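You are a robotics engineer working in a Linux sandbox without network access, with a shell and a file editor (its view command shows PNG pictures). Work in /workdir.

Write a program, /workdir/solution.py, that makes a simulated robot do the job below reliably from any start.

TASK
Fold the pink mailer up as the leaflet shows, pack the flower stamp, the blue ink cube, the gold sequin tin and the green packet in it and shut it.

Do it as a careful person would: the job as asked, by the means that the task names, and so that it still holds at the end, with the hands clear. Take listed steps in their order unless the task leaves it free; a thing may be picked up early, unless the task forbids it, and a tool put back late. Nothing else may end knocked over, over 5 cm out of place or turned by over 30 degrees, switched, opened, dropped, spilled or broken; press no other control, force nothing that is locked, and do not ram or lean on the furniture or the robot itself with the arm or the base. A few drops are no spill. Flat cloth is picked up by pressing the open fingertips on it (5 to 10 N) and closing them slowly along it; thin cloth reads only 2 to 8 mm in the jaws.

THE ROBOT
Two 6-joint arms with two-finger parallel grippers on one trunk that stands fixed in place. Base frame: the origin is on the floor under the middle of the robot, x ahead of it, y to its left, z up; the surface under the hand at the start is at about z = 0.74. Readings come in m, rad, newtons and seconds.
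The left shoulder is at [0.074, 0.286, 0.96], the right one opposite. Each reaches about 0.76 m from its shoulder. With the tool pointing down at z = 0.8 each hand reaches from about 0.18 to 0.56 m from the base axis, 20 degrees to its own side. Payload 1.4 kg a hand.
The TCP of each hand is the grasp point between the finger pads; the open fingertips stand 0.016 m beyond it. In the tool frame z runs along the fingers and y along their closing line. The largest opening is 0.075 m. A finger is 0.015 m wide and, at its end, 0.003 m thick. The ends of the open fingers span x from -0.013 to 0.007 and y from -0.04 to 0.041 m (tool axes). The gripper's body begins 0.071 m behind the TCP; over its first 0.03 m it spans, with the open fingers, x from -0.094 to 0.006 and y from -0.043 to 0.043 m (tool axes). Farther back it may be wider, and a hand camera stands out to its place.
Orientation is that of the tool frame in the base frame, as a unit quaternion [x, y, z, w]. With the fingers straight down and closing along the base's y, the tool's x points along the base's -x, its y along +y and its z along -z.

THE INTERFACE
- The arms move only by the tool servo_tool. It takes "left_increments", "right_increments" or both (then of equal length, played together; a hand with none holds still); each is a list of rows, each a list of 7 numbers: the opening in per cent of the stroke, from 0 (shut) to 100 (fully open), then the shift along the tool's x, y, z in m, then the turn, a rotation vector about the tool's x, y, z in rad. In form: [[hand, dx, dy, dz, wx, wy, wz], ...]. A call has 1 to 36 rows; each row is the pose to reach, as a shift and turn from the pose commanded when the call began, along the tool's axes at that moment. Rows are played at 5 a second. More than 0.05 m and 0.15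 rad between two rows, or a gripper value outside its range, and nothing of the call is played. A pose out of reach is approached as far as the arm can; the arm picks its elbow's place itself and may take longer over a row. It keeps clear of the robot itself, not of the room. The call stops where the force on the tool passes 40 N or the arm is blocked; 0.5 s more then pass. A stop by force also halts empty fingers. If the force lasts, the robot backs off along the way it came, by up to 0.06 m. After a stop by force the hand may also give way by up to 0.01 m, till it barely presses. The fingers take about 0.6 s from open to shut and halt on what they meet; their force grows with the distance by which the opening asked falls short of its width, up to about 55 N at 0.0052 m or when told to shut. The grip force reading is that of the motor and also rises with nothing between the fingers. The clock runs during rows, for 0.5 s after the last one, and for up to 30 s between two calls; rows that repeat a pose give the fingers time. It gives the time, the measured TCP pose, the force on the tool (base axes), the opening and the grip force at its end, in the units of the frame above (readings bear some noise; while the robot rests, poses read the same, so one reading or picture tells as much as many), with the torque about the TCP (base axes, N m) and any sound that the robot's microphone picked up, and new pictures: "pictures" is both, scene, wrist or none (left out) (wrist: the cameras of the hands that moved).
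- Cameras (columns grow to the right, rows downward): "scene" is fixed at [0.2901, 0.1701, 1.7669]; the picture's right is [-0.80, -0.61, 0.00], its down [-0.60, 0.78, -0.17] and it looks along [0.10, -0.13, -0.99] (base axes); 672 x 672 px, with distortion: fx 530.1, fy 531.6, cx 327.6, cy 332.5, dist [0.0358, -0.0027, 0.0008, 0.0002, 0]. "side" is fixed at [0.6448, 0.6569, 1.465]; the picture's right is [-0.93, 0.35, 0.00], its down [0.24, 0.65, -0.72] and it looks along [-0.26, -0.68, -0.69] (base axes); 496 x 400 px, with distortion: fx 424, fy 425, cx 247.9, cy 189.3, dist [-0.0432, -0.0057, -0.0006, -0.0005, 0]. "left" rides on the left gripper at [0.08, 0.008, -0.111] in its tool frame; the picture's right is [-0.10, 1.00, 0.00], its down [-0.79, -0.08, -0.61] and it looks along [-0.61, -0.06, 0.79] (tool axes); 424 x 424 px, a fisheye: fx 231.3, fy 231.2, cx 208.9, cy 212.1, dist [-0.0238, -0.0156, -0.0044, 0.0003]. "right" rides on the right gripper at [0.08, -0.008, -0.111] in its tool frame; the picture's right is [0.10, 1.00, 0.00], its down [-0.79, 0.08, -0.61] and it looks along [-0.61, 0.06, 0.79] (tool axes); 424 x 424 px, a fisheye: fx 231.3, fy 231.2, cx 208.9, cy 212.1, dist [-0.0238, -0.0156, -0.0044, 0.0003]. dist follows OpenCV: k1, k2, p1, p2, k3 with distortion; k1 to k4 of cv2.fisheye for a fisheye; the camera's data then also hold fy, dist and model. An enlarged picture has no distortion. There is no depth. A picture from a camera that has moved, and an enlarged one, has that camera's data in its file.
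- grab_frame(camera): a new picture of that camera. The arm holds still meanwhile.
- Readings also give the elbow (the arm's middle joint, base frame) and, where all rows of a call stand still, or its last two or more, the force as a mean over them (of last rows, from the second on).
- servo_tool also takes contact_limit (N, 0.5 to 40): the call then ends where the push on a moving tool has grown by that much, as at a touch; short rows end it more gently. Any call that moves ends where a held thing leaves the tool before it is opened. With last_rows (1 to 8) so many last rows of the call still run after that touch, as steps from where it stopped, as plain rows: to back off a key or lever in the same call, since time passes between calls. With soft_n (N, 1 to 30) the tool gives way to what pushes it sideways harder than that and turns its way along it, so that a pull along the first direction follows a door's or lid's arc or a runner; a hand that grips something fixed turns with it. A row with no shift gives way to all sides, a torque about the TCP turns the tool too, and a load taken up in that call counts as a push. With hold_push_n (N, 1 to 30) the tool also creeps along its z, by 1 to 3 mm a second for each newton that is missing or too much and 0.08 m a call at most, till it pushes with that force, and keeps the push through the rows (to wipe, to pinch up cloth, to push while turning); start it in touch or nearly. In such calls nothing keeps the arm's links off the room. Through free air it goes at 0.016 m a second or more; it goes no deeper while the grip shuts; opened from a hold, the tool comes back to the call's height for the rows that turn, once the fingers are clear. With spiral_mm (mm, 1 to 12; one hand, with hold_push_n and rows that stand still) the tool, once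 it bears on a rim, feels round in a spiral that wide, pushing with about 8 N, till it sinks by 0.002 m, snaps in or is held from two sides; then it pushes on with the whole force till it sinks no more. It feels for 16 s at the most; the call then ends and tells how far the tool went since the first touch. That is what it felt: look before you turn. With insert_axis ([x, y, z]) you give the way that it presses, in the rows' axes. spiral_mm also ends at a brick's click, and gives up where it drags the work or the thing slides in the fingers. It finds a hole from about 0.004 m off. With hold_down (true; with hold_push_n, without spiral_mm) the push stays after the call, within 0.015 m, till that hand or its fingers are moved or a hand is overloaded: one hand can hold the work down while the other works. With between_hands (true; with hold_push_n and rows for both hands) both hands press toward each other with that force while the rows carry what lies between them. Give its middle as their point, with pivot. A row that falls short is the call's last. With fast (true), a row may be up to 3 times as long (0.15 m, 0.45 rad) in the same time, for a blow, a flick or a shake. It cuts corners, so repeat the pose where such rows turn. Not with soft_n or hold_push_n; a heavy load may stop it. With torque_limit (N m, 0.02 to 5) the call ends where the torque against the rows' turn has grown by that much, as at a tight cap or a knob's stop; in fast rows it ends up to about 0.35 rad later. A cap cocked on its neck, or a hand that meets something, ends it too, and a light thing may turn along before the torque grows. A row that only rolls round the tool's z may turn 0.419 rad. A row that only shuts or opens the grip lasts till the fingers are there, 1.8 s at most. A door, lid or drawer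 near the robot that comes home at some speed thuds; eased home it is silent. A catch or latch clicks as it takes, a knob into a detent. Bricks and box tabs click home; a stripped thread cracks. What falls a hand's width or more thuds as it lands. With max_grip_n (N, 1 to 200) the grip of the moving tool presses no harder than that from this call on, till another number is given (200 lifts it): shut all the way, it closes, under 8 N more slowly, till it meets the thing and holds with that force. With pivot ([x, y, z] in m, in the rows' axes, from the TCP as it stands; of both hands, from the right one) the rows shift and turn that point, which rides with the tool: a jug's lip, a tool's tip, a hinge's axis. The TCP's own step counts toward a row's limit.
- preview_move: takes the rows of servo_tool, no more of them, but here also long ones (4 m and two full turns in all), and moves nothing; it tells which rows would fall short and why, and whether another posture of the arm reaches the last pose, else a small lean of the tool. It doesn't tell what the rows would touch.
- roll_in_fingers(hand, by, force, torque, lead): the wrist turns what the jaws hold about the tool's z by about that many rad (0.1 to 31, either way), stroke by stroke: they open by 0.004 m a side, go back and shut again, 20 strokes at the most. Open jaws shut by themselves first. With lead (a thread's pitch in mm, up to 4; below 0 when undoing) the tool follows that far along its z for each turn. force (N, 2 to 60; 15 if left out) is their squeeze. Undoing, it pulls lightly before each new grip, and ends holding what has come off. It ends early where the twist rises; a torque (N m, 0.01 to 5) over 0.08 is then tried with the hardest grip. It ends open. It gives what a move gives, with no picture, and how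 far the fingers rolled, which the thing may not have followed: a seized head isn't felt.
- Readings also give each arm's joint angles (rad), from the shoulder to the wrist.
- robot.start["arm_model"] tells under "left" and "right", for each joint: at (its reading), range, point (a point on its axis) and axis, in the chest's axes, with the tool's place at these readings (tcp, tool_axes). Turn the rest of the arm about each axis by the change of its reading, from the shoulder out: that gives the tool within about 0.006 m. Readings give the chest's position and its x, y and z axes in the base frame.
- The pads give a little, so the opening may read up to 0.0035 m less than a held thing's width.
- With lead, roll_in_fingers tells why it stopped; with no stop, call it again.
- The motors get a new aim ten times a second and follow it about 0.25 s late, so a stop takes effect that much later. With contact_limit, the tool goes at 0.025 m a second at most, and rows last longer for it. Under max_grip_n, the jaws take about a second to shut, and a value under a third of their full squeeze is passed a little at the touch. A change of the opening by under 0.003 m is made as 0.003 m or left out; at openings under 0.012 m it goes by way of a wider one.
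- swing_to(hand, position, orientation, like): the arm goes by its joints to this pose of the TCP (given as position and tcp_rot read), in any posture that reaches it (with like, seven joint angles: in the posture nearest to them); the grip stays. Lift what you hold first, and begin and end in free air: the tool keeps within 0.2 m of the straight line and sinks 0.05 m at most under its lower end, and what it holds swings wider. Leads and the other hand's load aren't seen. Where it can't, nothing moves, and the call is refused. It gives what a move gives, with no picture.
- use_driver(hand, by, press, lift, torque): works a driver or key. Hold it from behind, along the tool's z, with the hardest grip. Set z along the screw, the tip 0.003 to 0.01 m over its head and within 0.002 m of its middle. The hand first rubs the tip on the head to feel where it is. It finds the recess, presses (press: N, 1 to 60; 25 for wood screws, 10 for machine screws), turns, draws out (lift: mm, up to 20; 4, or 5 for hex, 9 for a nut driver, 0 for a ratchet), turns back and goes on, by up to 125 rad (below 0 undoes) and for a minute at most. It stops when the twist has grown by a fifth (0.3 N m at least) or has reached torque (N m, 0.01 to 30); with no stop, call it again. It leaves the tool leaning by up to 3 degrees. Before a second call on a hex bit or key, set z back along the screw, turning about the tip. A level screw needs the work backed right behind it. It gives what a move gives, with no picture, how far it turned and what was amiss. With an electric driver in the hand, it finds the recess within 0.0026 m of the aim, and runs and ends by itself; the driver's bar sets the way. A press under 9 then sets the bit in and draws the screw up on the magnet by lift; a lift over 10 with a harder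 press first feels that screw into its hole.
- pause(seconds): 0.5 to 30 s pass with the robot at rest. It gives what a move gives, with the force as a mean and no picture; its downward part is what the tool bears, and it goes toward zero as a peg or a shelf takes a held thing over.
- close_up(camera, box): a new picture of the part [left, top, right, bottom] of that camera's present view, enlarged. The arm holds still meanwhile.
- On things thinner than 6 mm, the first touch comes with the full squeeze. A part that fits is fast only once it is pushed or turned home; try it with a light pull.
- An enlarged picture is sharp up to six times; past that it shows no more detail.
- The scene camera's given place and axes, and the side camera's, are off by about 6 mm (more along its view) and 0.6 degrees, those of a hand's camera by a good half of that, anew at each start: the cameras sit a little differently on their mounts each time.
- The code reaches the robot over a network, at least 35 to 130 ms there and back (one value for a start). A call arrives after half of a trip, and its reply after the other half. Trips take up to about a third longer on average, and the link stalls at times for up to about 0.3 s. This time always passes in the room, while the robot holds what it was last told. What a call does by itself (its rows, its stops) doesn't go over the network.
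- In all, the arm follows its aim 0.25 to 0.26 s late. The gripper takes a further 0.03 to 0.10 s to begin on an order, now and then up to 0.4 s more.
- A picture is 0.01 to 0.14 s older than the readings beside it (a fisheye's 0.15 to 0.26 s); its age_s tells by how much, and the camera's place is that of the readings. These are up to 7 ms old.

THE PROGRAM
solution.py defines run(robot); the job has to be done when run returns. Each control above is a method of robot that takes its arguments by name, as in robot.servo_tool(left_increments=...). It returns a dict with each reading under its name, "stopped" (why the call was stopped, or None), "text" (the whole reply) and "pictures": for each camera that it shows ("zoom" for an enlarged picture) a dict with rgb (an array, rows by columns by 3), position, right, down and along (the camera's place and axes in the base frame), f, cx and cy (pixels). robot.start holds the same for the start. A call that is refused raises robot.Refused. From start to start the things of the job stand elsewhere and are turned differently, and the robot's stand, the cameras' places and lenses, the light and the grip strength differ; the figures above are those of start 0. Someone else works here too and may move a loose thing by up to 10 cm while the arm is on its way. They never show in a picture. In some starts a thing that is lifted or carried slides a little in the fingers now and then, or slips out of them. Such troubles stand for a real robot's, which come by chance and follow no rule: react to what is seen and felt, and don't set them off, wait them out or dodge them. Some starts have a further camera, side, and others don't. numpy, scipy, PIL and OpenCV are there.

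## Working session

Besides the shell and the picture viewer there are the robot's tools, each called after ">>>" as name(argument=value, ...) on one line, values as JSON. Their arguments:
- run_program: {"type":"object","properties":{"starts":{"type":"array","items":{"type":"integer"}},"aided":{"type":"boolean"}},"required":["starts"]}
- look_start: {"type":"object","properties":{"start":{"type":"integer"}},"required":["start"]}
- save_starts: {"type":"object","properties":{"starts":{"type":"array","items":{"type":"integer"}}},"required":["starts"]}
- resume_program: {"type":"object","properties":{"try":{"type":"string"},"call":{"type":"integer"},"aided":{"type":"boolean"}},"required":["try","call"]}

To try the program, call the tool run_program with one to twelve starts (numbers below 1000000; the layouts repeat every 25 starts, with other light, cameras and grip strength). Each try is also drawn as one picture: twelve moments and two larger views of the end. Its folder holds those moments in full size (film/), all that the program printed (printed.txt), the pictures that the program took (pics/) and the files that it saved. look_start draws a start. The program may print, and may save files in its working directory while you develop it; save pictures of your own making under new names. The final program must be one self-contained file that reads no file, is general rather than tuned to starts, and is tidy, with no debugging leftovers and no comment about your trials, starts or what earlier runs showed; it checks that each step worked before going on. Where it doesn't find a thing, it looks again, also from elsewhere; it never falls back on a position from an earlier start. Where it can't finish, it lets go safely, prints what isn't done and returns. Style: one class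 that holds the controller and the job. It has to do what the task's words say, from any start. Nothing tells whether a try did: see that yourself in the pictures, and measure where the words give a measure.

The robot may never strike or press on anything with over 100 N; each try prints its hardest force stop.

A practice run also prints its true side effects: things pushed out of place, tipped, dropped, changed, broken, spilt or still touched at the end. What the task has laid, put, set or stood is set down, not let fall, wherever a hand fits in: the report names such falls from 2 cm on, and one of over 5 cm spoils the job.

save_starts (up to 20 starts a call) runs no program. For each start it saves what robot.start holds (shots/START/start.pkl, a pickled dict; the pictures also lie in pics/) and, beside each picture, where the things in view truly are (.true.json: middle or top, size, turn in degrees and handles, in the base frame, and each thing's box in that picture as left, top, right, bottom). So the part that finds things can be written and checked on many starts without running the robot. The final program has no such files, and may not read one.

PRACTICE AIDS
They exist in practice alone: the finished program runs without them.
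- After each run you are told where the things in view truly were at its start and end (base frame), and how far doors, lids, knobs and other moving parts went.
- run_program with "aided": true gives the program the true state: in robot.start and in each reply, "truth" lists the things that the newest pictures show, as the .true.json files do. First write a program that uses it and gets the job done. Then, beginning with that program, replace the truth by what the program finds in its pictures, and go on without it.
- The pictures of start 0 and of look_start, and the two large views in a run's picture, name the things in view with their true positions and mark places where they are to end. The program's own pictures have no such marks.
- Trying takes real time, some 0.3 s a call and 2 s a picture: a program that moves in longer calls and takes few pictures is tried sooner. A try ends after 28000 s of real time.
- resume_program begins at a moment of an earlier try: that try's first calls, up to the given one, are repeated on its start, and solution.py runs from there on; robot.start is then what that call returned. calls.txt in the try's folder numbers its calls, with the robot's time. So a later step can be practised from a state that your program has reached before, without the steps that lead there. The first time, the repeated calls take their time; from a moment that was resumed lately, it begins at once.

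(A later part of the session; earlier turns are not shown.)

```bash
cd /workdir && cat src/c_vision.py
```

```text
    # -------------------------------------------------------------- seeing

    def box_pose(self, state=None):
        box = (self.state if state is None else state)[BOX_STATE:]
        return box[:3].copy(), rotation([box[3], box[4], 0]) @ rotation(box[5] * Z)

    def box_place(self):
        """The mailer's x, y and heading."""
        box = self.state[BOX_STATE:]
        return vec(box[0], box[1], wrapped(np.degrees(box[5])))

    def angle(self, name):
        return np.degrees(self.state[HINGE_STATE[name]])

    def panel_poses(self, state):
        origin, axes = self.box_pose(state)
        angles = {name: np.degrees(state[i]) for name, i in HINGE_STATE.items()}
        poses = {name: panel_pose(name, **angles) for name in PANELS}
        return {name: (axes @ turn, axes @ shift + origin) for name, (turn, shift) in poses.items()}

    def assume(self, index, value, spread):
        self.covariance[index, :] = self.covariance[:, index] = 0
        self.state[index], self.covariance[index, index] = value, spread ** 2

    def assume_place(self, place, spread=15.0):
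        self.assume(BOX_STATE, place[0], spread)
        self.assume(BOX_STATE + 1, place[1], spread)
        self.assume(BOX_STATE + 5, np.radians(place[2]), spread / 150)

    def assume_angles(self, angles, spread=4.0):
        for name, angle in angles.items():
            self.assume(HINGE_STATE[name], np.radians(angle), np.radians(spread))

    def picture(self, camera, box=None):
        """A new picture, with its pinkness and with what the arm read at the time."""
        if box is None:
            shot = self.call("grab_frame", camera=camera)["pictures"][camera]
        else:
            shot = self.call("close_up", camera=camera, box=[int(edge) for edge in box])["pictures"]["zoom"]
        colour = cv2.GaussianBlur(shot["rgb"].astype(np.float32), (0, 0), 0.7)
        light = colour.sum(2)
        picture = dict(shot, camera=camera, colour=colour, light=light,
                       pink=(light - 3 * colour[..., 1]) / (light + 40),
                       told=(1000 * np.asarray(shot["position"]), np.c_[shot["right"], shot["down"], shot["along"]]))
        if camera in HANDS:
            joints, (tcp, turn) = self.read_joints(camera), self.read_pose(camera)
            place, axes = picture["told"]
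            picture.update(joints=joints, torques=weight_torques(self.chains[camera], joints),
                           mount=((place - tcp) @ turn, turn.T @ axes))
        return picture

    def camera_pose(self, picture, state):
        camera = picture["camera"]
        if camera not in HANDS:
            place, axes = picture["told"]
            return place + state[SCENE_STATE:SCENE_STATE + 3], rotation(state[SCENE_STATE + 3:SCENE_STATE + 6]) @ axes
        tcp, turn = self.tool_pose(camera, picture["joints"], state, picture["torques"])
        place, axes = picture["mount"]
        arm = state[ARM_STATE[camera]:]
        return tcp + turn @ (place + arm[15:18]), turn @ rotation(arm[18:21]) @ axes

    def view(self, picture, state=None, play=np.zeros(6)):
        place, axes = self.camera_pose(picture, self.state if state is None else state)
        return dict(picture, place=place + play[:3], axes=rotation(play[3:]) @ axes)

    def fit_fingers(self, hand):
        """Finds how a hand's camera sits from the outline of its own fingertips."""
        picture = self.picture(hand, (120, 140, 300, 320))
        points, along, finger = finger_edges(self.gap(hand))
        light = cv2.GaussianBlur(picture["light"], (0, 0), 0.7)
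        mount = slice(ARM_STATE[hand] + 15, ARM_STATE[hand] + 21)
        state, prior = self.state.copy(), np.linalg.inv(self.covariance)

        def seated(error):
            return dict(picture, place=picture["mount"][0] + error[:3], axes=rotation(error[3:]) @ picture["mount"][1])

        for reach in (30, 30, 20, 12, 8, 5, 4, 4):
            pixels, normals = image_normals(seated(state[mount]), points, along)
            normals *= -finger[:, None]
            offsets = np.arange(-reach - 2, reach + 2.01, 0.25)
            profile = sample(light, pixels[:, None] + offsets[:, None] * normals[:, None])
            rise = np.nan_to_num(profile[:, 8:] - profile[:, :-8])
            jacobian = np.zeros((len(points), STATE_SIZE))
            jacobian[:, mount] = np.transpose([((project(seated(state[mount] + nudge), points) - pixels) * normals).sum(1)
                                               for nudge in 1e-5 * np.eye(6)]) / 1e-5
            step, information = robust_step(jacobian, offsets[4:-4][rise.argmax(1)], 0.5 * (rise.max(1) > 25),
                                            max(0.7, reach / 4), prior, state - self.state)
            state += step
        self.state, self.covariance = state, np.linalg.inv(information)

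    def edge_terms(self, picture, state, first, poses, reach):
        """The misses of the mailer's outline in a picture and how they change with the state."""
        view = self.view(picture, state, state[first:first + 6])
        rim, pixels, normals, names = silhouette_edges(view, poses)
        if len(rim) < 3:
            return np.zeros((0, len(state))), np.zeros(0)
        misses, seen = pink_edges(view, pixels, normals, reach)
        rim, pixels, normals, names = rim[seen], pixels[seen], normals[seen], names[seen]
        slope = np.transpose([((project(view, rim + 0.1 * axis) - pixels) * normals).sum(1) for axis in (X, Y, Z)]) / 0.1
        by_camera = -np.c_[slope, np.cross(rim - view["place"], slope)]
        jacobian = np.zeros((len(rim), len(state)))
        jacobian[:, first:first + 6] = by_camera
        place, axes = self.camera_pose(picture, state)
        own = ARM_STATE.get(picture["camera"], SCENE_STATE)
        for i in range(own, own + (21 if picture["camera"] in HANDS else 6)):
            nudged = state.copy()
            nudged[i] += 1e-5
            new_place, new_axes = self.camera_pose(picture, nudged)
            twist = new_axes @ np.linalg.inv(axes)
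            jacobian[:, i] = by_camera @ np.r_[new_place - place, twist[2, 1], twist[0, 2], twist[1, 0]] / 1e-5
        jacobian[:, BOX_STATE:BOX_STATE + 6] = np.c_[slope, np.cross(rim - self.box_pose(state)[0], slope)]
        for hinge, i in HINGE_STATE.items():
            moves = np.isin(names, [name for name in PANELS if hangs_on(name, hinge)])
            turn, shift = poses[hinge]
            levers = rim[moves] - turn @ PANELS[hinge].hinge - shift
            jacobian[moves, i] = np.cross(levers, slope[moves]) @ turn @ PANELS[hinge].axis
        return jacobian, misses[seen]

    def fit(self, pictures, reaches):
        """Fits arms, cameras and mailer to its outline; gives the new estimate and the share of edges that agree."""
        start = np.r_[self.state, np.zeros(6 * len(pictures))]
        play = np.concatenate([np.repeat((0.6, 0.002) if picture["camera"] in HANDS else (0.2, 0.0003), 3)
                               for picture in pictures])
        prior = np.diag(np.r_[np.zeros(STATE_SIZE), play ** -2])
        prior[:STATE_SIZE, :STATE_SIZE] = np.linalg.inv(self.covariance)
        state = start.copy()
        for reach in reaches:
            poses = self.panel_poses(state)
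            jacobian, misses = map(np.concatenate, zip(*(
                self.edge_terms(picture, state, STATE_SIZE + 6 * k, poses, reach) for k, picture in enumerate(pictures))))
            step, information = robust_step(jacobian, misses, 0.3, max(0.6, reach / 4), prior, state - start)
            state += step
        covariance = np.linalg.inv(information)[:STATE_SIZE, :STATE_SIZE]
        return state[:STATE_SIZE], covariance, (abs(misses) < 1.2).sum() / (len(misses) + 20)

    def agreement(self, views, state):
        """How much pink, less how much table, the mailer would cover in the views."""
        poses = self.panel_poses(state)
        return sum(float(view["evidence"][silhouette(view, poses) > 0].sum()) for view in views)

    def evidence(self, picture):
        pink = picture["pink"]
        return dict(self.view(picture), evidence=np.clip(pink / 0.04 - 1, 0, 1) - np.clip(-pink / 0.03 - 0.3, 0, 1))

    def search_hinge(self, pictures, name, low, high):
        views, trial = [self.evidence(picture) for picture in pictures], self.state.copy()
        scores = {}
        for angle in sweep(low, high, 4):
            trial[HINGE_STATE[name]] = np.radians(angle)
            scores[angle] = self.agreement(views, trial) - 0.3 * abs(angle - self.angle(name))
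        self.assume_angles({name: max(scores, key=scores.get)})

    def search_box(self, picture, headings):
        """Finds the mailer, in its present shape, anywhere on the table in a scene picture."""
        view, pitch = self.evidence(picture), 4.0
        xs, ys = np.arange(-200, 1100, pitch), np.arange(-700, 900, pitch)
        evidence = from_above(view, view["evidence"], xs, ys, TABLE)
        around, trial, best = np.arange(-320, 321, pitch), self.state.copy(), (0.0, None)
        x, y = trial[BOX_STATE:BOX_STATE + 2]
        for heading in headings:
            trial[BOX_STATE + 5] = np.radians(heading)
            mask = silhouette(view, self.panel_poses(trial)).astype(np.float32)
            shape = from_above(view, mask, x + around, y + around, TABLE)
            scores = cv2.matchTemplate(evidence, shape, cv2.TM_CCORR)
            i, j = np.unravel_index(scores.argmax(), scores.shape)
            if scores[i, j] > max(best[0], 0.25 * shape.sum()):
                best = scores[i, j], (xs[i] - around[0], ys[j] - around[0], heading)
        if best[1] is None:
            raise RuntimeError("the mailer is not seen")
        return vec(*best[1])

    def follow_box(self, scene, spread):
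        """Loosens the mailer's place by spread, or takes a new one if it has been moved."""
        place = self.box_place()
        found = self.search_box(scene, place[2] + sweep(-28, 28, 4))
        if np.linalg.norm((found - place) * (1, 1, 2)) > 15:
            self.assume_place(found)
        else:
            for i, more in ((BOX_STATE, spread), (BOX_STATE + 1, spread), (BOX_STATE + 5, spread / 150)):
                self.covariance[i, i] += more ** 2

    def look(self, **loose):
        """Measures the mailer's place and its hinges; loose ones are sought between two angles."""
        pictures = [self.picture(camera) for camera in ("scene",) + HANDS]
        self.follow_box(pictures[0], 8.0)
        self.assume_angles({name: self.angle(name) for name in HINGES if abs(self.angle(name)) > 3}, 3.0)
        for reaches in ((20, 14, 10, 6), (8, 6, 4, 3, 3)):
            for name, (low, high) in loose.items():
                self.search_hinge(pictures, name, low, high)
            state, covariance, share = self.fit(pictures, reaches)
            self.state[BOX_STATE:] = state[BOX_STATE:]
        if share < 0.5:
            raise RuntimeError("the mailer does not look as expected")
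        self.state, self.covariance = state, covariance

    def map_room(self, picture):
        """For each spot of the table, the distance to the nearest thing other than the blank."""
        view = self.view(picture)
        red, green = picture["colour"][..., 0], picture["colour"][..., 1]
        warmth = (red - green) / (red + green + 25)
        blank = silhouette(view, self.panel_poses(self.state))
        margin, ring = (cv2.dilate(blank, np.ones((size, size), np.uint8)) for size in (9, 41))
        table = np.percentile(warmth[ring > margin], 25)
        taken = ((warmth > table + 0.06) & (margin == 0)).astype(np.uint8)
        for hand in HANDS:
            tcp, _, points, _ = forward(self.chains[hand], self.read_joints(hand))
            for a, b, radius in zip(points[1:5], [*points[2:5], tcp], (70, 60, 70, 115)):
                ends = np.round(project(view, [a, b])).astype(int).tolist()
                cv2.line(taken, *ends, 0, int(2 * radius * view["f"] / np.linalg.norm(a - view["place"])))
        taken = from_above(view, taken, np.arange(0, 1000, 4.0), np.arange(-500, 700, 4.0), TABLE)
        taken = cv2.morphologyEx(taken, cv2.MORPH_OPEN, np.ones((4, 4), np.uint8))
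        self.room = 4 * cv2.distanceTransform(1 - taken, cv2.DIST_L2, 5) - 4 * cv2.distanceTransform(taken, cv2.DIST_L2, 5)

    def clearance(self, place, points):
        origin, axes = table_pose(*place)
        x, y, _ = (points @ axes.T + origin).T
        return sample(self.room, np.c_[(y + 500) / 4, x / 4][None], 0.0).min()
```

```bash
cd /workdir && cat src/d_fold.py
```

```text
    # ------------------------------------------------------- common actions

    def rest(self, *hands):
        """Takes hands to the mailer's sides, from where their cameras see it."""
        x, y, _ = self.box_place()
        pose = table_pose(np.clip(x, 380, 430), np.clip(y, 60, 200), 5)
        for hand in hands:
            self.use(hand, TIP)
        self.travel({hand: [self.in_base(hand, at((-10, 200, 130), Rz(-90) @ Ry(-30), FULL_GAP, NONE), pose)]
                     for hand in hands}, step=40, swing=8, grip=200)
        for hand in hands:
            self.regain_command(hand)

    def release(self, hand, back=50.0):
        """Opens a hand a little and draws it back along its fingers."""
        gap = min(FULL_GAP, max(self.gap(hand) + 6, 32.0))
        self.travel({hand: [at(push=NONE), at(gap=gap)]}, dwell=2, grip=200)
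        self.withdraw(hand, back)

    def withdraw(self, hand, back):
        tip, turn = self.aim(hand)
        self.travel({hand: [at(push=NONE), at(tip - back * turn[:, 2])]})

    def let_go(self):
        for hand in HANDS:
            for action in (self.release, self.rise, self.rest):
                try:
                    action(hand)
                except RuntimeError as trouble:
                    print(f"While letting go: {trouble}.")

    def rise(self, hand, height=115.0):
        tip = self.aim(hand)[0]
        self.travel({hand: [at(push=NONE), at(tip + Z * max(0.0, TABLE + height - tip[2]))]})

    def pinch(self, hand, way, grip, least, most):
        """Shuts a hand at the end of a way and checks what it holds."""
        self.go(hand, *way, at(gap=0), dwell=4, grip=grip)
        self.check_grip(hand, least, most)

    def check_grip(self, hand, least=0.8, most=6.0):
        if not least < self.gap(hand) < most:
            raise RuntimeError(f"the {hand} hand does not hold the card")

    def bear_on(self, hand, place, turn, gap, force):
        """Stands a hand's fingertips on the mailer and leans on it."""
        self.use(hand, HEEL)
        self.go(hand, at(place + 30 * Z, turn, gap), at(place + 8 * Z))
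        push = 0.35 * force
        self.go(hand, at(place), at(push=-push * Z), step=5)
        for _ in range(4):
            lacking = force - self.borne(hand)
            if lacking < 0.17 * force:
                return
            push += min(8.0, 0.55 * lacking)
            self.go(hand, at(push=-push * Z))

    def slide(self, hands, place, drag=0.0):
        """Moves the mailer along the table with hands that hold it or bear on it."""
        start, (origin, axes) = self.box_place(), self.box_pose()
        change = np.r_[place[:2] - start[:2], wrapped(place[2] - start[2])]
        ways = {}
        for hand in hands:
            tip, turn = self.aim(hand)
            poses = [table_pose(*(start + t * change)) for t in sweep(0, 1, 0.125)[1:]]
            way = [(shift + spin @ axes.T @ (tip - origin), spin @ axes.T @ turn) for shift, spin in poses]
            course = way[-1][0] - tip
            push = self.pushes[hand] + drag * course / (np.linalg.norm(course) + 2)
            ways[hand] = [at(*pose, push=push) for pose in way]
        self.travel(ways, step=12, swing=3, dwell=2)
        self.assume_place(place)

    def best_place(self, wanted, options, footprint, start=None):
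        """The option nearest the wanted place where a footprint, also on its way from start, is clear."""
        def cost(place):
            way = [place] if start is None else [start + t * (place - start) for t in (0.4, 0.7, 1.0)]
            room = min(self.clearance(stop, footprint) for stop in way)
            return np.linalg.norm((place - wanted) * (1.5, 1, 2)) + 12 * max(0.0, 15 - room)

        return min(map(np.array, itertools.product(*options)), key=cost)

    # --------------------------------------------------------- first steps

    def survey(self):
        """Finds the blank, learns how arms and cameras truly sit, and chooses where to work."""
        self.travel({hand: [ASIDE[hand]] for hand in HANDS}, step=45, swing=8)
        for hand in HANDS:
            self.regain_command(hand)
        self.state, self.covariance = first_estimate()
        scene = self.picture("scene")
        self.assume_place(vec(400, 100, 0))
        self.assume_place(self.search_box(scene, sweep(-180, 176, 4)), 30)
        self.state, self.covariance, _ = self.fit([scene], (10, 6, 4, 3, 3))
        self.map_room(scene)
        x, y, _ = self.box_place()
        middle = vec(np.clip(x + 30, 370, 450), np.clip(y, 60, 160), TABLE + 110)
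        for number, (lean, pitch, roll) in enumerate([(10, 10, 0), (10, 35, 60), (30, 20, -60), (-10, 30, 0)]):
            ways = {}
            for hand, mirror in MIRROR.items():
                tip = middle + mirror @ (170 * Y)
                facing = Rz(bearing(tip - self.chains[hand].points[0]))
                ways[hand] = [at(tip, facing @ mirror @ Rx(-lean) @ Ry(-pitch) @ Rz(-roll) @ mirror @ DOWN)]
            self.travel(ways, step=40, swing=8, dwell=1)
            if number == 0:
                for hand in HANDS:
                    self.fit_fingers(hand)
            pictures = [self.picture(camera) for camera in ("scene",) + HANDS]
            self.follow_box(pictures[0], 1.0)
            self.state, self.covariance, share = self.fit(pictures, (30, 30, 20, 14, 10, 6, 4, 3, 3))
            if share < 0.5:
                raise RuntimeError("the blank does not look as expected")
        self.choose_places()

    def choose_places(self):
        """Places to lay the blank, to fold its walls and to pack it, clear of the other things."""
        def rims(*names):
            return np.vstack([PANELS[name].rim for name in PANELS if name.endswith(names)])

        def patch(xs, ys):
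            return np.array([(x, y, 0) for x in sweep(*xs, 15) for y in sweep(*ys, 15)])

        sides = rims("back_ear", "inner")
        folding = np.vstack([sides, patch((-30, 20), (-262, 262)), patch((60, 185), (-140, 140))])
        fold = self.best_place(vec(410, 120, 7), (sweep(400, 410, 5), sweep(110, 190, 10), (7.0, 10.0)), folding)
        flat = np.vstack([sides, rims("tuck", "wing"), patch((150, 260), (140, 200))])
        self.places = {
            "fold": fold,
            "flat": self.best_place(vec(365, fold[1], 8), (sweep(325, 375, 10), sweep(110, 190, 10), sweep(4, 20, 4)),
                                    flat, self.box_place()),
            "pack": self.best_place(vec(405, 60, 8), ([405.0], sweep(60, 90, 10), [8.0]), patch((-65, 65), (-105, 105)))}

    def lay_out(self):
        """Slides the flat blank to its place under two fingertips."""
        place = self.places["flat"]
        for _ in range(4):
            now = self.box_place()
            if np.linalg.norm((now - place) * (1.5, 1, 3)) < 24:
                return
            spot = min((vec(0, 150, 3), vec(90, 125, 3), vec(190, 105, 3)),
                       key=lambda spot: abs((now[0] + place[0]) / 2 + spot[0] - 440))
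            turns = {}
            for hand in HANDS:
                self.use(hand, TIP)
                ends = [self.in_base(hand, at(spot), table_pose(*end))[0] for end in (now, place)]
                far = max(np.linalg.norm((end - self.chains[hand].points[0])[:2]) for end in ends)
                facing = Rz(bearing(sum(ends) / 2 - self.chains[hand].points[0]) - (now[2] + place[2]) / 2)
                turns[hand] = Rx(-8) @ MIRROR[hand] @ facing @ MIRROR[hand] @ Ry(-np.interp(far, (400, 650), (0, 44)))
            self.together({hand: [at(spot + 60 * Z, turns[hand], 0)] for hand in HANDS}, step=40, swing=8, dwell=1)
            self.look()
            if np.linalg.norm(self.box_place() - now) > 12:
                continue
            self.together({hand: [at(spot + 9 * Z)] for hand in HANDS})
            self.together({hand: [at(spot), at(push=-3 * Z)] for hand in HANDS}, step=5, dwell=1)
            self.slide(HANDS, place, 3.5)
            self.together({hand: [at(push=NONE), at(spot + 90 * Z, gap=FULL_GAP)] for hand in HANDS}, dwell=1)
            self.look()
        raise RuntimeError("the blank does not stay under the fingers")

    # ---------------------------------------------------- front and back wall

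    def raise_wing(self, force):
        """Pushes the left wing up by its edge, to have a handle on the flat blank."""
        hinge, length, gap = WING_HINGE + 192 * X, 53.1, 41.0
        edge, place = hinge + length * Y, vec(150, 50, 3)
        facing = bearing(self.local("right", self.chains["right"].points[0]) - place) + 180
        self.use("right", HEEL)
        self.bear_on("right", place, self.posture("right", (place, place + 40 * Z), (
            Rz(facing) @ Ry(-pitch) for pitch in sweep(8, 48, 4))), FULL_GAP, 24)
        self.use("left", pad_corner(Rx(-9) @ Ry(-12), Y, gap))
        turn = self.posture("left", (edge, hinge + 60 * Z), (Rx(-9) @ Ry(-pitch) for pitch in sweep(12, 40, 4)))
        self.go("left", at(edge + vec(0, 25, 45), turn, gap), dwell=1)
        self.look()
        self.go("left", at(edge + vec(0, 5, 8)))
        self.go("left", at(edge + vec(0, 4, -2.5)), step=5, dwell=1)
        bearing_down = self.pushes["right"][2] * Z
        self.together({"left": [at(edge + vec(0, 4 - 4 * t, -2.5), push=-t * (force * Y + 6 * Z)) for t in (0.25, 0.5, 0.75, 1)],
                       "right": [at(push=bearing_down - 0.4 * t * force * Y) for t in (0.25, 0.5, 0.75, 1)]}, dwell=1)
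        self.go("left", *(at(arc(hinge, Y, a, length, 1.5) + 3 * Z, push=-arc(NONE, Y, a, force) - max(0, 6 - 0.6 * a) * Z)
                          for a in sweep(5, 60, 5)), step=4)
        clear = arc(hinge, Y, 45, length + 12)
        self.together({"left": [at(clear, push=NONE), at(clear + vec(5, 40, 0))], "right": [at(push=bearing_down)]},
                      step=15, dwell=1)
        self.look(left_wing=(0, 48))

    def wing_grip(self, back=0.0, lid=0.0, wing=None, lift=0.0, push=None, gap=None, away=0.0):
        """The waypoint that holds the left wing; lift tips the blank up about its front wall."""
        high = np.interp(lift, (32, 70), (0, 1))
        wing = np.interp(back, (10, 90), (40, 2)) - 18 * high if wing is None else wing
        turn, shift = panel_pose("left_wing", back=back, lid=lid, left_wing=wing)
        tip = FRONT_HINGE + Ry(-lift) @ (turn @ (WING_HINGE + vec(204, 43, 0)) + shift - FRONT_HINGE)
        turn = Ry(-lift) @ turn @ Rx(-90) @ Ry(np.interp(back, (5, 90), (-12, 52)) + 35 * high)
        return at(tip + away * turn[:, 2], turn, gap, push)

    def take_flat_wing(self):
        for force in (9, 11, 13):
            if self.angle("left_wing") < 13:
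                self.raise_wing(force)
        if self.angle("left_wing") < 13:
            raise RuntimeError("the wing does not come up")
        turn = self.wing_grip()[1]
        self.use("left", pad_corner(turn, Y, 28))
        self.go("left", at((196, 160, 40), turn, 28), at((196, 152, 5)))
        self.go("left", at((196, 120, 5)), step=10)
        self.use("left", PAD)
        self.go("left", self.wing_grip(gap=9), step=8)
        self.pinch("left", [], 14, 0.8, 6)
        self.assume_angles({"left_wing": 38})

    def crease_front(self):
        """Tips the blank up over its front wall, which then stands off the table."""
        self.rise("right", 60)
        self.bear_on("right", vec(-95, 15, 3), Rx(-25) @ Rz(-90), 37, 24)
        self.go("left", *(self.wing_grip(min(5, a / 6), lift=a) for a in sweep(6, 70, 7)), step=20)
        self.go("left", *(self.wing_grip(5, lift=a) for a in (60, 50, 40, 32)), step=30)
        self.rise("right", 55)
        self.use("right", HEEL)
        self.together({"left": [self.wing_grip(5, lift=a) for a in (20, 10, 0)],
                       "right": [at((-85, 30, 75)), at((-50, 60, 90)), at((-5, 75, 90), Rz(-90) @ Ry(-42), 40)]}, step=20, dwell=1)
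        self.check_grip("left")
        self.look(front=(0, 48))
        if self.angle("front") < 18:
            raise RuntimeError("the front wall does not stay off the table")

    def raise_back(self):
        """Bends the back wall half up and takes the blank to the folding place."""
        self.bear_on("right", vec(-5, 42, 3), Rz(-90) @ Ry(-42), 8, 24)
        self.go("left", *(self.wing_grip(b, push=Ry(-b) @ Z * b / 70) for b in sweep(10, 90, 10)), step=20)
        self.go("left", *(self.wing_grip(b, push=NONE) for b in sweep(80, 48, 11)), step=20)
        self.assume_angles({"back": 47, "left_wing": 26})
        self.check_grip("left")
        self.go("right", at(push=-2 * Z))
        self.slide(HANDS, self.places["fold"])
        self.rise("right", 60)

    def back_by_grip(self):
        """The back wall's angle, told by where the left hand holds the lid while it leans back."""
        x, _, z = self.local("left", self.spot("left")[0]) - BACK_HINGE
        wall, lid, span = 63.2, 79.3, np.hypot(x, z)
        return bearing((x, z)) + np.degrees(np.arccos(min(1.0, (wall ** 2 + span ** 2 - lid ** 2) / (2 * wall * span))))

    def fold_back(self):
        """Folds the back wall far over by the left wing, so that it springs back to upright."""
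        if self.angle("back") < 20:
            self.take_flat_wing()
            if self.angle("front") < 18:
                self.crease_front()
            self.raise_back()
        else:
            angles = [self.angle(name) for name in ("back", "lid", "left_wing")]
            self.use("left", PAD)
            self.go("left", self.wing_grip(*angles, gap=45, away=70), self.wing_grip(*angles))
            self.pinch("left", [], 14, 0.8, 6)
        self.use("right", HEEL)
        self.go("right", at((0, 205, 70), Rz(-90) @ Ry(-30), FULL_GAP), dwell=1)
        self.look(back=(30, 90))
        self.bear_on("right", vec(0, 212, 3), Rz(-90) @ Ry(-30), FULL_GAP, 27)
        self.go("left", *(self.wing_grip(b, push=Ry(-b) @ Z * b / 70) for b in sweep(self.angle("back"), 130, 10)), step=20)
        self.go("left", self.wing_grip(130), dwell=2, grip=45)
        self.go("left", *(self.wing_grip(*angles, push=-8 * Z) for angles in [(136, -12), (141, -26), (144, -38)]), step=8)
        for back in sweep(147, 175, 4):
            self.go("left", self.wing_grip(back, 100 - back, push=-10 * Z), dwell=1)
            if self.back_by_grip() > 156 or self.borne("left") > 30:
                break
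        self.wait(7)
        self.check_grip("left")
        way = [(135, -35, 2), (118, -8, -10), (100, 12, -20), (90, 22, -28), (90, 22, -28), (85, 10, -12), (82, 0, 0)]
        self.go("left", *(self.wing_grip(*angles, push=NONE) for angles in way), step=20)
        self.release("left")
        self.rise("right")
        self.rest(*HANDS)
        self.assume_angles({"back": 88, "lid": -19, "left_wing": 3, "left_back_ear": -32, "right_back_ear": -32}, 8)
        self.look(back=(60, 100), lid=(-36, 8))
        if self.angle("back") < 80:
            raise RuntimeError("the back wall does not stand")

    def fold_front(self):
        """Pushes the front wall far over, so that it springs back to upright."""
        hinge, turn, gap = FRONT_HINGE + 48 * Y, Rx(-33) @ Ry(-18) @ Rz(-90), 30.0

        def behind(angle, force):
            return at(arc(hinge, -X, angle, np.interp(angle, (20, 70), (56, 54)), 1.5) + 3 * Z,
                      push=Ry(angle) @ Z * force * np.interp(angle, (20, 60, 135), (0, 2, 3.5)))

        self.use("right", HEEL)
        self.together({"left": [at((-60, 150, 140), turn, gap)], "right": [at((10, 100, 110), Rz(-90) @ Ry(-42), 8)]})
        self.bear_on("right", vec(16, 42, 3), Rz(-90) @ Ry(-42), 8, 24)
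        self.use("left", pad_corner(turn, -X, gap))
        start = self.angle("front")
        under = arc(hinge, -X, start, 62.8, 1.5) + vec(3, 0, -12)
        self.go("left", at(under + vec(-22, 0, 30)), at(under - 16 * X))
        self.go("left", at(under), step=6)
        self.go("left", *(behind(a, 1) for a in sweep(start - 5, 142, 9)), step=10, dwell=1)
        for far in sweep(147, 171, 4):
            self.go("left", behind(far, 1), dwell=1)
            x, _, z = self.local("left", self.spot("left")[0]) - hinge
            if bearing((-x, z)) > 155 or self.borne("left") > 25:
                break
        self.wait(7)
        self.go("left", *(behind(a, 0) for a in sweep(far, 70, 14)), at(arc(hinge, -X, 60, 80, 14) + 10 * Z), step=15)
        self.rise("right")
        self.go("left", at((-60, 190, 130)))
        self.rest(*HANDS)
        self.assume_angles({"front": 88, "left_front_ear": -38, "right_front_ear": -38}, 8)
        self.look(front=(40, 100))
        if self.angle("front") < 80:
            raise RuntimeError("the front wall does not stand")

    # --------------------------------------------------- ears and side walls

    def hold_front(self, hand):
        """Takes the mailer by its front wall; gives the grip's place and turn."""
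        def on_wall(angle, y=55.0, z=32.0):
            return vec(-61.5 - z / np.tan(np.radians(angle)), y, z)

        wall, turn = self.angle("front"), Rz(-90) @ Ry(-35)
        self.use(hand, TIP)
        self.go(hand, at(on_wall(80, 80, 105), turn, 40), at(on_wall(wall - 4, 65, 70)), at(on_wall(wall)))
        self.pinch(hand, [at(gap=20), at(on_wall(90), gap=8)], 30, 0.8, 6)
        self.go(hand, at(push=-4 * Z), dwell=1)
        self.assume_angles({"front": 90})
        return on_wall(90), turn

    def hold_side(self, hand):
        """Takes the mailer by a finished side wall; gives the grip's place and turn."""
        place, turn = vec(-8, 94.8, 30), Ry(-24)
        self.use(hand, TIP)
        self.go(hand, at(place + 70 * Z, turn, 32), at(place))
        self.pinch(hand, [at(gap=14)], 30, 5, 13)
        self.go(hand, at(push=-4 * Z), dwell=1)
        return place, turn

    def fold_ear(self, hand, wall):
        """Pushes an ear in and far round with the shut fingers, so that it springs back to square."""
        name, is_back = f"left_{wall}_ear", wall == "back"
        end, stands, far = (1 if is_back else -1), self.angle(wall), (148 if is_back else 146)

        def behind(angle, force=0.0, offset=NONE):
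            leans = stands - is_back * np.interp(angle, (90, 150), (0, 12))
            turn, shift = panel_pose(name, **{wall: leans, name: angle})
            tip = turn @ vec(end * 91.5, 138.8, -4.5 if is_back else -2.5) + shift
            tool = (Rx(-np.interp(angle, (60, 100, 135), (50, 25, 8)))
                    @ Ry(-np.interp(angle, (0, 60, 100, 135), (15, 45, 45, 39))) if is_back else Rz(-90) @ Ry(-33))
            return at(np.maximum(tip, (-np.inf, -np.inf, 24)) + offset, tool, 0, force * turn[:, 2])

        way_in = [(18, 70, 75), (18, 40, 10), (14, 0, 0)] if is_back else [(-18, 30, 75), (-18, 10, 10), (-14, 0, 0)]
        self.use(hand, TIP)
        self.go(hand, *(behind(-45, 0, offset) for offset in way_in))
        self.go(hand, *(behind(a, 1) for a in sweep(-45, 90, 15)), *(behind(a, 1.3) for a in sweep(102, far, 12)), step=15, dwell=1)
        self.wait(5)
        self.go(hand, *(behind(a) for a in sweep(far, 70, 16)[1:]), behind(70, 0, (0, 15, 10)), behind(70, 0, (0, 25, 75)))
        self.assume_angles({f"{hand}_{wall}_ear": 88})

    def fold_ears(self, hand):
        holder, ears = OTHER[hand], {wall: f"{hand}_{wall}_ear" for wall in ("front", "back")}
        self.hold_front(holder)
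        self.look()
        for wall, ear in ears.items():
            if self.angle(ear) < 70:
                self.fold_ear(hand, wall)
        self.rest(hand)
        self.release(holder, 70)
        self.rest(holder)
        self.look(back=(56, 100), **{ear: (-48, 100) for ear in ears.values()})
        if min(map(self.angle, ears.values())) < 70:
            raise RuntimeError(f"the {hand} ears are not in")

    def right_back(self, hand):
        """Pushes the back wall upright again where the ears have pulled it back."""
        def behind(angle, out=0.0, force=0.0):
            return at(arc(BACK_HINGE + (78 + out) * Y, X, angle, np.interp(angle, (40, 90), (52, 38)), 3),
                      Rx(-62) @ Ry(-12), 0, -force * X)

        self.use(hand, HEEL)
        self.go(hand, behind(45, 100))
        self.go(hand, behind(45), step=15)
        self.go(hand, *(behind(a, force=2) for a in sweep(55, 96, 11)), step=10, dwell=1)
        self.go(hand, behind(65), behind(65, 100))
        self.assume_angles({"back": 85})

    def side_waypoint(self, y, z, lean, gap=0.0, pitch=24.0):
        """A waypoint at a side wall, for the pad of the finger nearer the mailer's middle."""
        turn = Rx(-lean) @ Ry(-pitch)
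        return at(vec(-8, y, z) + turn @ Y * gap / 2, turn, gap)

    def roll_side(self, hand, grip):
        """Tips the mailer to get a finger under a side flap, raises it and rolls its end inward."""
        def tipped(angle, force=0.0):
            return at(98.2 * Y + Rx(-angle) @ (grip[0] - 98.2 * Y), Rx(-angle) @ grip[1], push=-force * Z)

        def raising(angle):
            _, y, z = arc(SIDE_HINGE, Y, angle, 116 - angle / 45, angle / 22.5)
            return self.side_waypoint(y, z, 42, 0, np.interp(angle, (0, 60), (10, 24)))

        def rolling(angle):
            crest = vec(0, 98.2, 64.6) + Rx(min(90, 0.65 * angle)) @ Z * 6.8
            _, y, z = arc(crest, Y, 90 + angle, 44, np.interp(angle, (0, 90, 180), (4, 2.5, 1.5)))
            lean = np.interp(angle, (0, 70, 110, 160), (42, 20, 15, 0))
            outside = (np.interp(angle, (95, 130, 170), (114, 102, 99.7)) - y) / np.cos(np.radians(lean))
            return self.side_waypoint(y, z, lean, np.interp(angle, (10, 70), (0, 70)) if angle < 95 else outside)

        holder = OTHER[hand]
        self.use(hand, TIP)
        self.go(hand, *(self.side_waypoint(250, z, 42, 0, 10) for z in (90, 12)))
        self.go(holder, tipped(7), swing=3.5)
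        self.go(hand, self.side_waypoint(214, 9, 42, 0, 10), step=10)
        self.go(holder, tipped(0), tipped(0, 5), swing=2.3)
        self.go(hand, *map(raising, sweep(13, 90, 9)), step=12)
        self.go(hand, *map(rolling, sweep(15, 150, 8)), step=8)

    def squeeze_side(self, hand):
        """Shuts the fingers on a rolled side wall while they rub upward, which lifts its tabs over the base."""
        for _ in range(3):
            self.go(hand, self.side_waypoint(80.8, 22, 0, 30), step=8, dwell=1, grip=200)
            self.go(hand, *(self.side_waypoint(*pad, 0, gap) for pad, gap in
                            [((82.8, 27), 25), ((84.8, 32), 20), ((86.8, 36), 16), ((89.8, 39), 10), ((93.8, 40), 0)]),
                    dwell=3, grip=55)
            if self.gap(hand) < 12:
                break
            self.go(hand, self.side_waypoint(78.8, 40, 0, 32), dwell=1, grip=200)
        self.check_grip(hand, 5, 12)

    def lock_side(self, hand):
        """Draws a squeezed side wall down till its tabs click into the base."""
        clicks = self.clicks
        self.squeeze_side(hand)
        self.go(hand, self.side_waypoint(93.8, 37, 0), dwell=3, grip=14)
        for z in sweep(32, 5, 3):
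            if self.clicks >= clicks + 2 or self.borne(hand) > 30:
                break
            self.go(hand, self.side_waypoint(93.8, z, 0), dwell=1)
        self.go(hand, self.side_waypoint(78.8, z + 5, 0, 30), dwell=2, grip=200)
        self.go(hand, self.side_waypoint(79.8, 100, 0, 30))
        return self.clicks > clicks

    def level_top(self, hand):
        """Presses the inner edge of a side wall's top down level."""
        place = vec(-4, 92.5, 0)
        self.use(hand, HEEL)
        turn = self.posture(hand, (place + 55 * Z, place + 100 * Z), (Ry(-pitch) for pitch in sweep(4, 44, 4)))
        self.go(hand, at(place + 92 * Z, turn, 0), at(place + 76 * Z))
        for z in sweep(68, 50, 3):
            self.go(hand, at(place + z * Z), dwell=1)
            if self.borne(hand) > 21:
                break
        self.go(hand, at(place + 100 * Z))

    def fold_side(self, hand):
        holder = OTHER[hand]
        grip = self.hold_side(holder) if self.angle(f"{holder}_outer") > 80 else self.hold_front(holder)
        self.look(back=(56, 100))
        if self.angle("back") < 84 and self.angle(f"{holder}_outer") < 80:
            self.right_back(hand)
        self.roll_side(hand, grip)
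        locked = self.lock_side(hand)
        self.assume_angles({f"{hand}_{part}": 90 for part in ("outer", "top", "inner", "front_ear", "back_ear")}, 2)
        self.assume_angles({"front": 90, "back": 90}, 2)
        self.regain_command(hand)
        self.level_top(hand)
        self.rest(hand)
        self.release(holder, 70)
        self.rest(holder)
        self.look()
        if not locked:
            raise RuntimeError(f"the {hand} wall's tabs did not click")

    def bring_near(self):
        """Slides the box to where the right hand reaches all of it."""
        self.hold_side("right")
        self.go("right", at(push=NONE))
        self.slide(["right"], self.places["pack"])
        self.release("right", 70)
        self.rest(*HANDS)
        self.look(lid=(-40, 8))
```

```bash
cd /workdir && cat dev/harness.py dev/lg.py; ls runs | tail -30; ls runs/096*
```

```text
# ======================= dev harness
import pickle, os, time, traceback, sys
CFG=dict(resume=None,stop=None,cheat=False,retry=True,trace=False,dump=True)
np.set_printoptions(precision=1, suppress=True, linewidth=170)
TRUE={'front':'front wall','back':'back wall','lid':'lid','tuck':'tuck flap'}
for _h in HANDS: TRUE.update({f'{_h}_front_ear':f'{_h} front ear',f'{_h}_back_ear':f'{_h} back ear',f'{_h}_outer':f'{_h} outer wall',f'{_h}_top':f'{_h} wall top',f'{_h}_inner':f'{_h} inner wall',f'{_h}_wing':f'{_h} lid wing'})
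def short(n): return ''.join(w[0] for w in n.split('_')).upper() if '_' in n else n
class Done(BaseException): pass
class Dev(Packer):
    def __init__(s,robot):
        s.n=0; s.truth={}; s.shots=[]; s.nlook=0
        if CFG['resume']:
            run_,k=CFG['resume']; s.__dict__.update(pickle.load(open(f'/workdir/runs/{run_}/state_{k}.pkl','rb'))); s.robot=robot; s.shots=[]
            s.reading.update(robot.start); s.__dict__.setdefault('goods',{}); s.index=CFG.get('index',s.index)
        else: Packer.__init__(s,robot); s.index=0
        s.note(robot.start); s.log=open('log.txt','w',buffering=1); s.t0=time.time()
    def say(s,*a,loud=False):
        print(*a,file=s.log)
        if loud: print(*a)
    def note(s,r):
        for t in r.get('truth') or []: s.truth[t['name']]=dict(t,n=s.n)
    def call(s,name,**kw):
        if CFG['trace'] and name=='servo_tool' and s.index in CFG['trace']: kw['pictures']='both'
        try: r=Packer.call(s,name,**kw)
        finally: s.n+=1
        s.note(r)
        if r.get('stopped'): s.say('   STOP',s.n,r['stopped'][:120])
        if CFG.get('text') and name=='servo_tool': s.say('   TEXT',r['text'][:400].replace('\n',' | '))
        if r.get('heard'): s.say('   heard',s.n,r['heard'])
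        return r
    def travel(s,ways,**kw):
        try: Packer.travel(s,ways,**kw)
        finally:
            f=sys._getframe(1)
            while f.f_code.co_name in('go','together'): f=f.f_back
            o,B=s.box_pose()
            for h in ways:
                p,R=s.spot(h); a,Ra=s.aim(h)
                s.say(f'#{s.n} t={s.reading["t"]} {f.f_code.co_name} {h[0]} tip={(p-o)@B} err={(p-a)@B} rot={np.degrees(np.linalg.norm(rotvec(R@Ra.T))):.1f} F={np.array(s.reading[h+"_contact_force"])@B} gap={s.gap(h):.1f} q={np.round(np.degrees(s.read_joints(h))).astype(int)}')
            if CFG['trace'] and s.index in CFG['trace']: s.say('      true',' '.join(f'{short(n)}={a:.0f}' for n,a in s.true_angles(1).items() if abs(a)>2),s.true_box())
    def true_angles(s,age=4):
        return {n:s.truth['pink mailer '+k]['now'] for n,k in TRUE.items() if s.truth.get('pink mailer '+k,{'n':-99})['n']>s.n-age}
    def true_box(s):
        m=s.truth.get('pink mailer'); return None if not m else vec(1000*m['centre'][0],1000*m['centre'][1],wrapped(m['yaw']+90),m['tilt'])
    def picture(s,*a,**k):
        p=Packer.picture(s,*a,**k); s.shots=s.shots[-2:]+[p]; return p
    def fit(s,pictures,reaches):
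        r=Packer.fit(s,pictures,reaches); s.share=r[2]; return r
    def look(s,**loose):
        before=s.state.copy(),s.covariance.copy(); t0=time.time(); s.share=-1
        try: Packer.look(s,**loose)
        finally:
            t=s.true_angles(); tb=s.true_box()
            s.say(f'  look{s.nlook} #{s.n} share={s.share:.2f} box={s.box_place()}',f'd={s.box_place()-tb[:3]} tilt={tb[3]}' if tb is not None else '',
                ' '.join(f'{short(n)}={s.angle(n):.0f}'+(f'/{t[n]:.0f}' if n in t else '') for n in HINGES if n in loose or abs(s.angle(n)-t.get(n,s.angle(n)))>5),loud=CFG.get('loud',True))
            s.say('     all',' '.join(f'{short(n)}={s.angle(n):.0f}'+(f'/{t[n]:.0f}' if n in t else '') for n in HINGES if abs(s.angle(n))>2 or abs(t.get(n,0))>2),f'{time.time()-t0:.1f}s')
            if CFG['dump']:
                pickle.dump(dict(before=before,after=s.state.copy(),loose=loose,true=t,box=tb,chains=s.chains,step=s.index,pics=[{k:v for k,v in p.items() if k not in('colour','light','pink')} for p in s.shots]),open(f'look_{s.nlook:02d}.pkl','wb'))
            s.nlook+=1
            if CFG['cheat']: s.assume_angles(t,1)
    def see(s,name,view,middles):
        t0=time.time(); r=Packer.see(s,name,view,middles); t=s.truth.get(name)
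        if r:
            g=s.goods[name]; d='' if not t else f"d={g.place[:2]-1000*np.array(t['centre'][:2])} dyaw={(g.yaw-t['yaw']+45)%90-45:.0f} foot={t['foot_top_z'][0]} tilt={t['tilt']} age={s.n-t['n']}"
            s.say(f'   see {name} #{s.n} {view["camera"]} {g.share:.2f} {g.place} {g.yaw}',d,f'{time.time()-t0:.1f}s')
        else: s.say(f'   see {name} #{s.n} {view["camera"]} none ({len(middles)})',t and (t['centre'],t['tilt'],s.n-t['n']))
        return r
    def let_go(s):
        s.say(traceback.format_exc()[-700:])
        if not CFG['retry']: raise Done
        Packer.let_go(s)
    def run(s):
        steps=s.steps()
        try:
            while s.index<len(steps):
                d={k:v for k,v in s.__dict__.items() if k not in('robot','log','shots')}; d['reading']={k:v for k,v in s.reading.items() if k not in('pictures','truth')}
                pickle.dump(d,open(f'state_{s.index}.pkl','wb'))
                s.say(f'== {s.index} {steps[s.index][0]} @{s.n} t={s.reading["t"]} real={time.time()-s.t0:.0f}',loud=True)
                if s.index==CFG['stop']: break
                if not s.attempt(*steps[s.index]): print('GAVE UP'); break
                if s.index==0: s.say('  ',{k:v.tolist() for k,v in s.places.items()},s.box_place(),s.true_box(),loud=True)
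                s.index+=1
        except Done: pass
def run(robot): Dev(robot).run()
import sys,re
# lg.py run from-step [to-step] : compact log
L=open(f'/workdir/runs/{sys.argv[1]}/log.txt').read().split('\n'); a=int(sys.argv[2]); b=int(sys.argv[3]) if len(sys.argv)>3 else a
keep=sys.argv[4].split(',') if len(sys.argv)>4 else None
cur=-1; out=[]
for l in L:
    m=re.match(r'== (\d+)',l)
    if m: cur=int(m[1])
    if not a<=cur<=b: continue
    if re.match(r' *[~^]|  File|    [a-z]|line \d|Traceback|     all',l) or not l.strip(): continue
    l=re.sub(r'\s+',' ',l).replace('[ ','[').replace(' ]',']'); l=re.sub(r'(-?\d+\.\d*)(?=[ \]])',lambda m:f'{float(m[1]):.0f}' if abs(float(m[1]))>=1.5 or not l.startswith(' see') and not l.startswith(' look') else m[1],l)
    l=re.sub(r' t=\d+| q=\[.*?\]','',l) if l.startswith('#') else l
    if l.startswith(' true'):
        if keep: l=' '+' '.join(w for w in l.split(' ') if w.split('=')[0] in keep)+' '+l[l.find('['):]
        out[-1]+=' |'+l; continue
    if re.match(r'#\d+ (rest|rise|withdraw) ',l): out.append('#skip'); continue
    out.append(l)
print('\n'.join(l for l in out if not l.startswith('#skip')))
073_start12
074_start12
075_start12
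076_start12
077_start12
078_start12
079_start12
080_start12
081_start12
082_start12
083_start12
084_start0
084_start11
084_start13
084_start5
085_start12
085_start13
085_start4
086_start4
087_start21
087_start4
088_start21
089_start21
090_start21
091_start21
092_start21
093_start21
094_start21
095_start21
096_start21
calls.txt
film
film.png
log.txt
look_23.pkl
look_24.pkl
pics
printed.txt
solution.py
state_16.pkl
```

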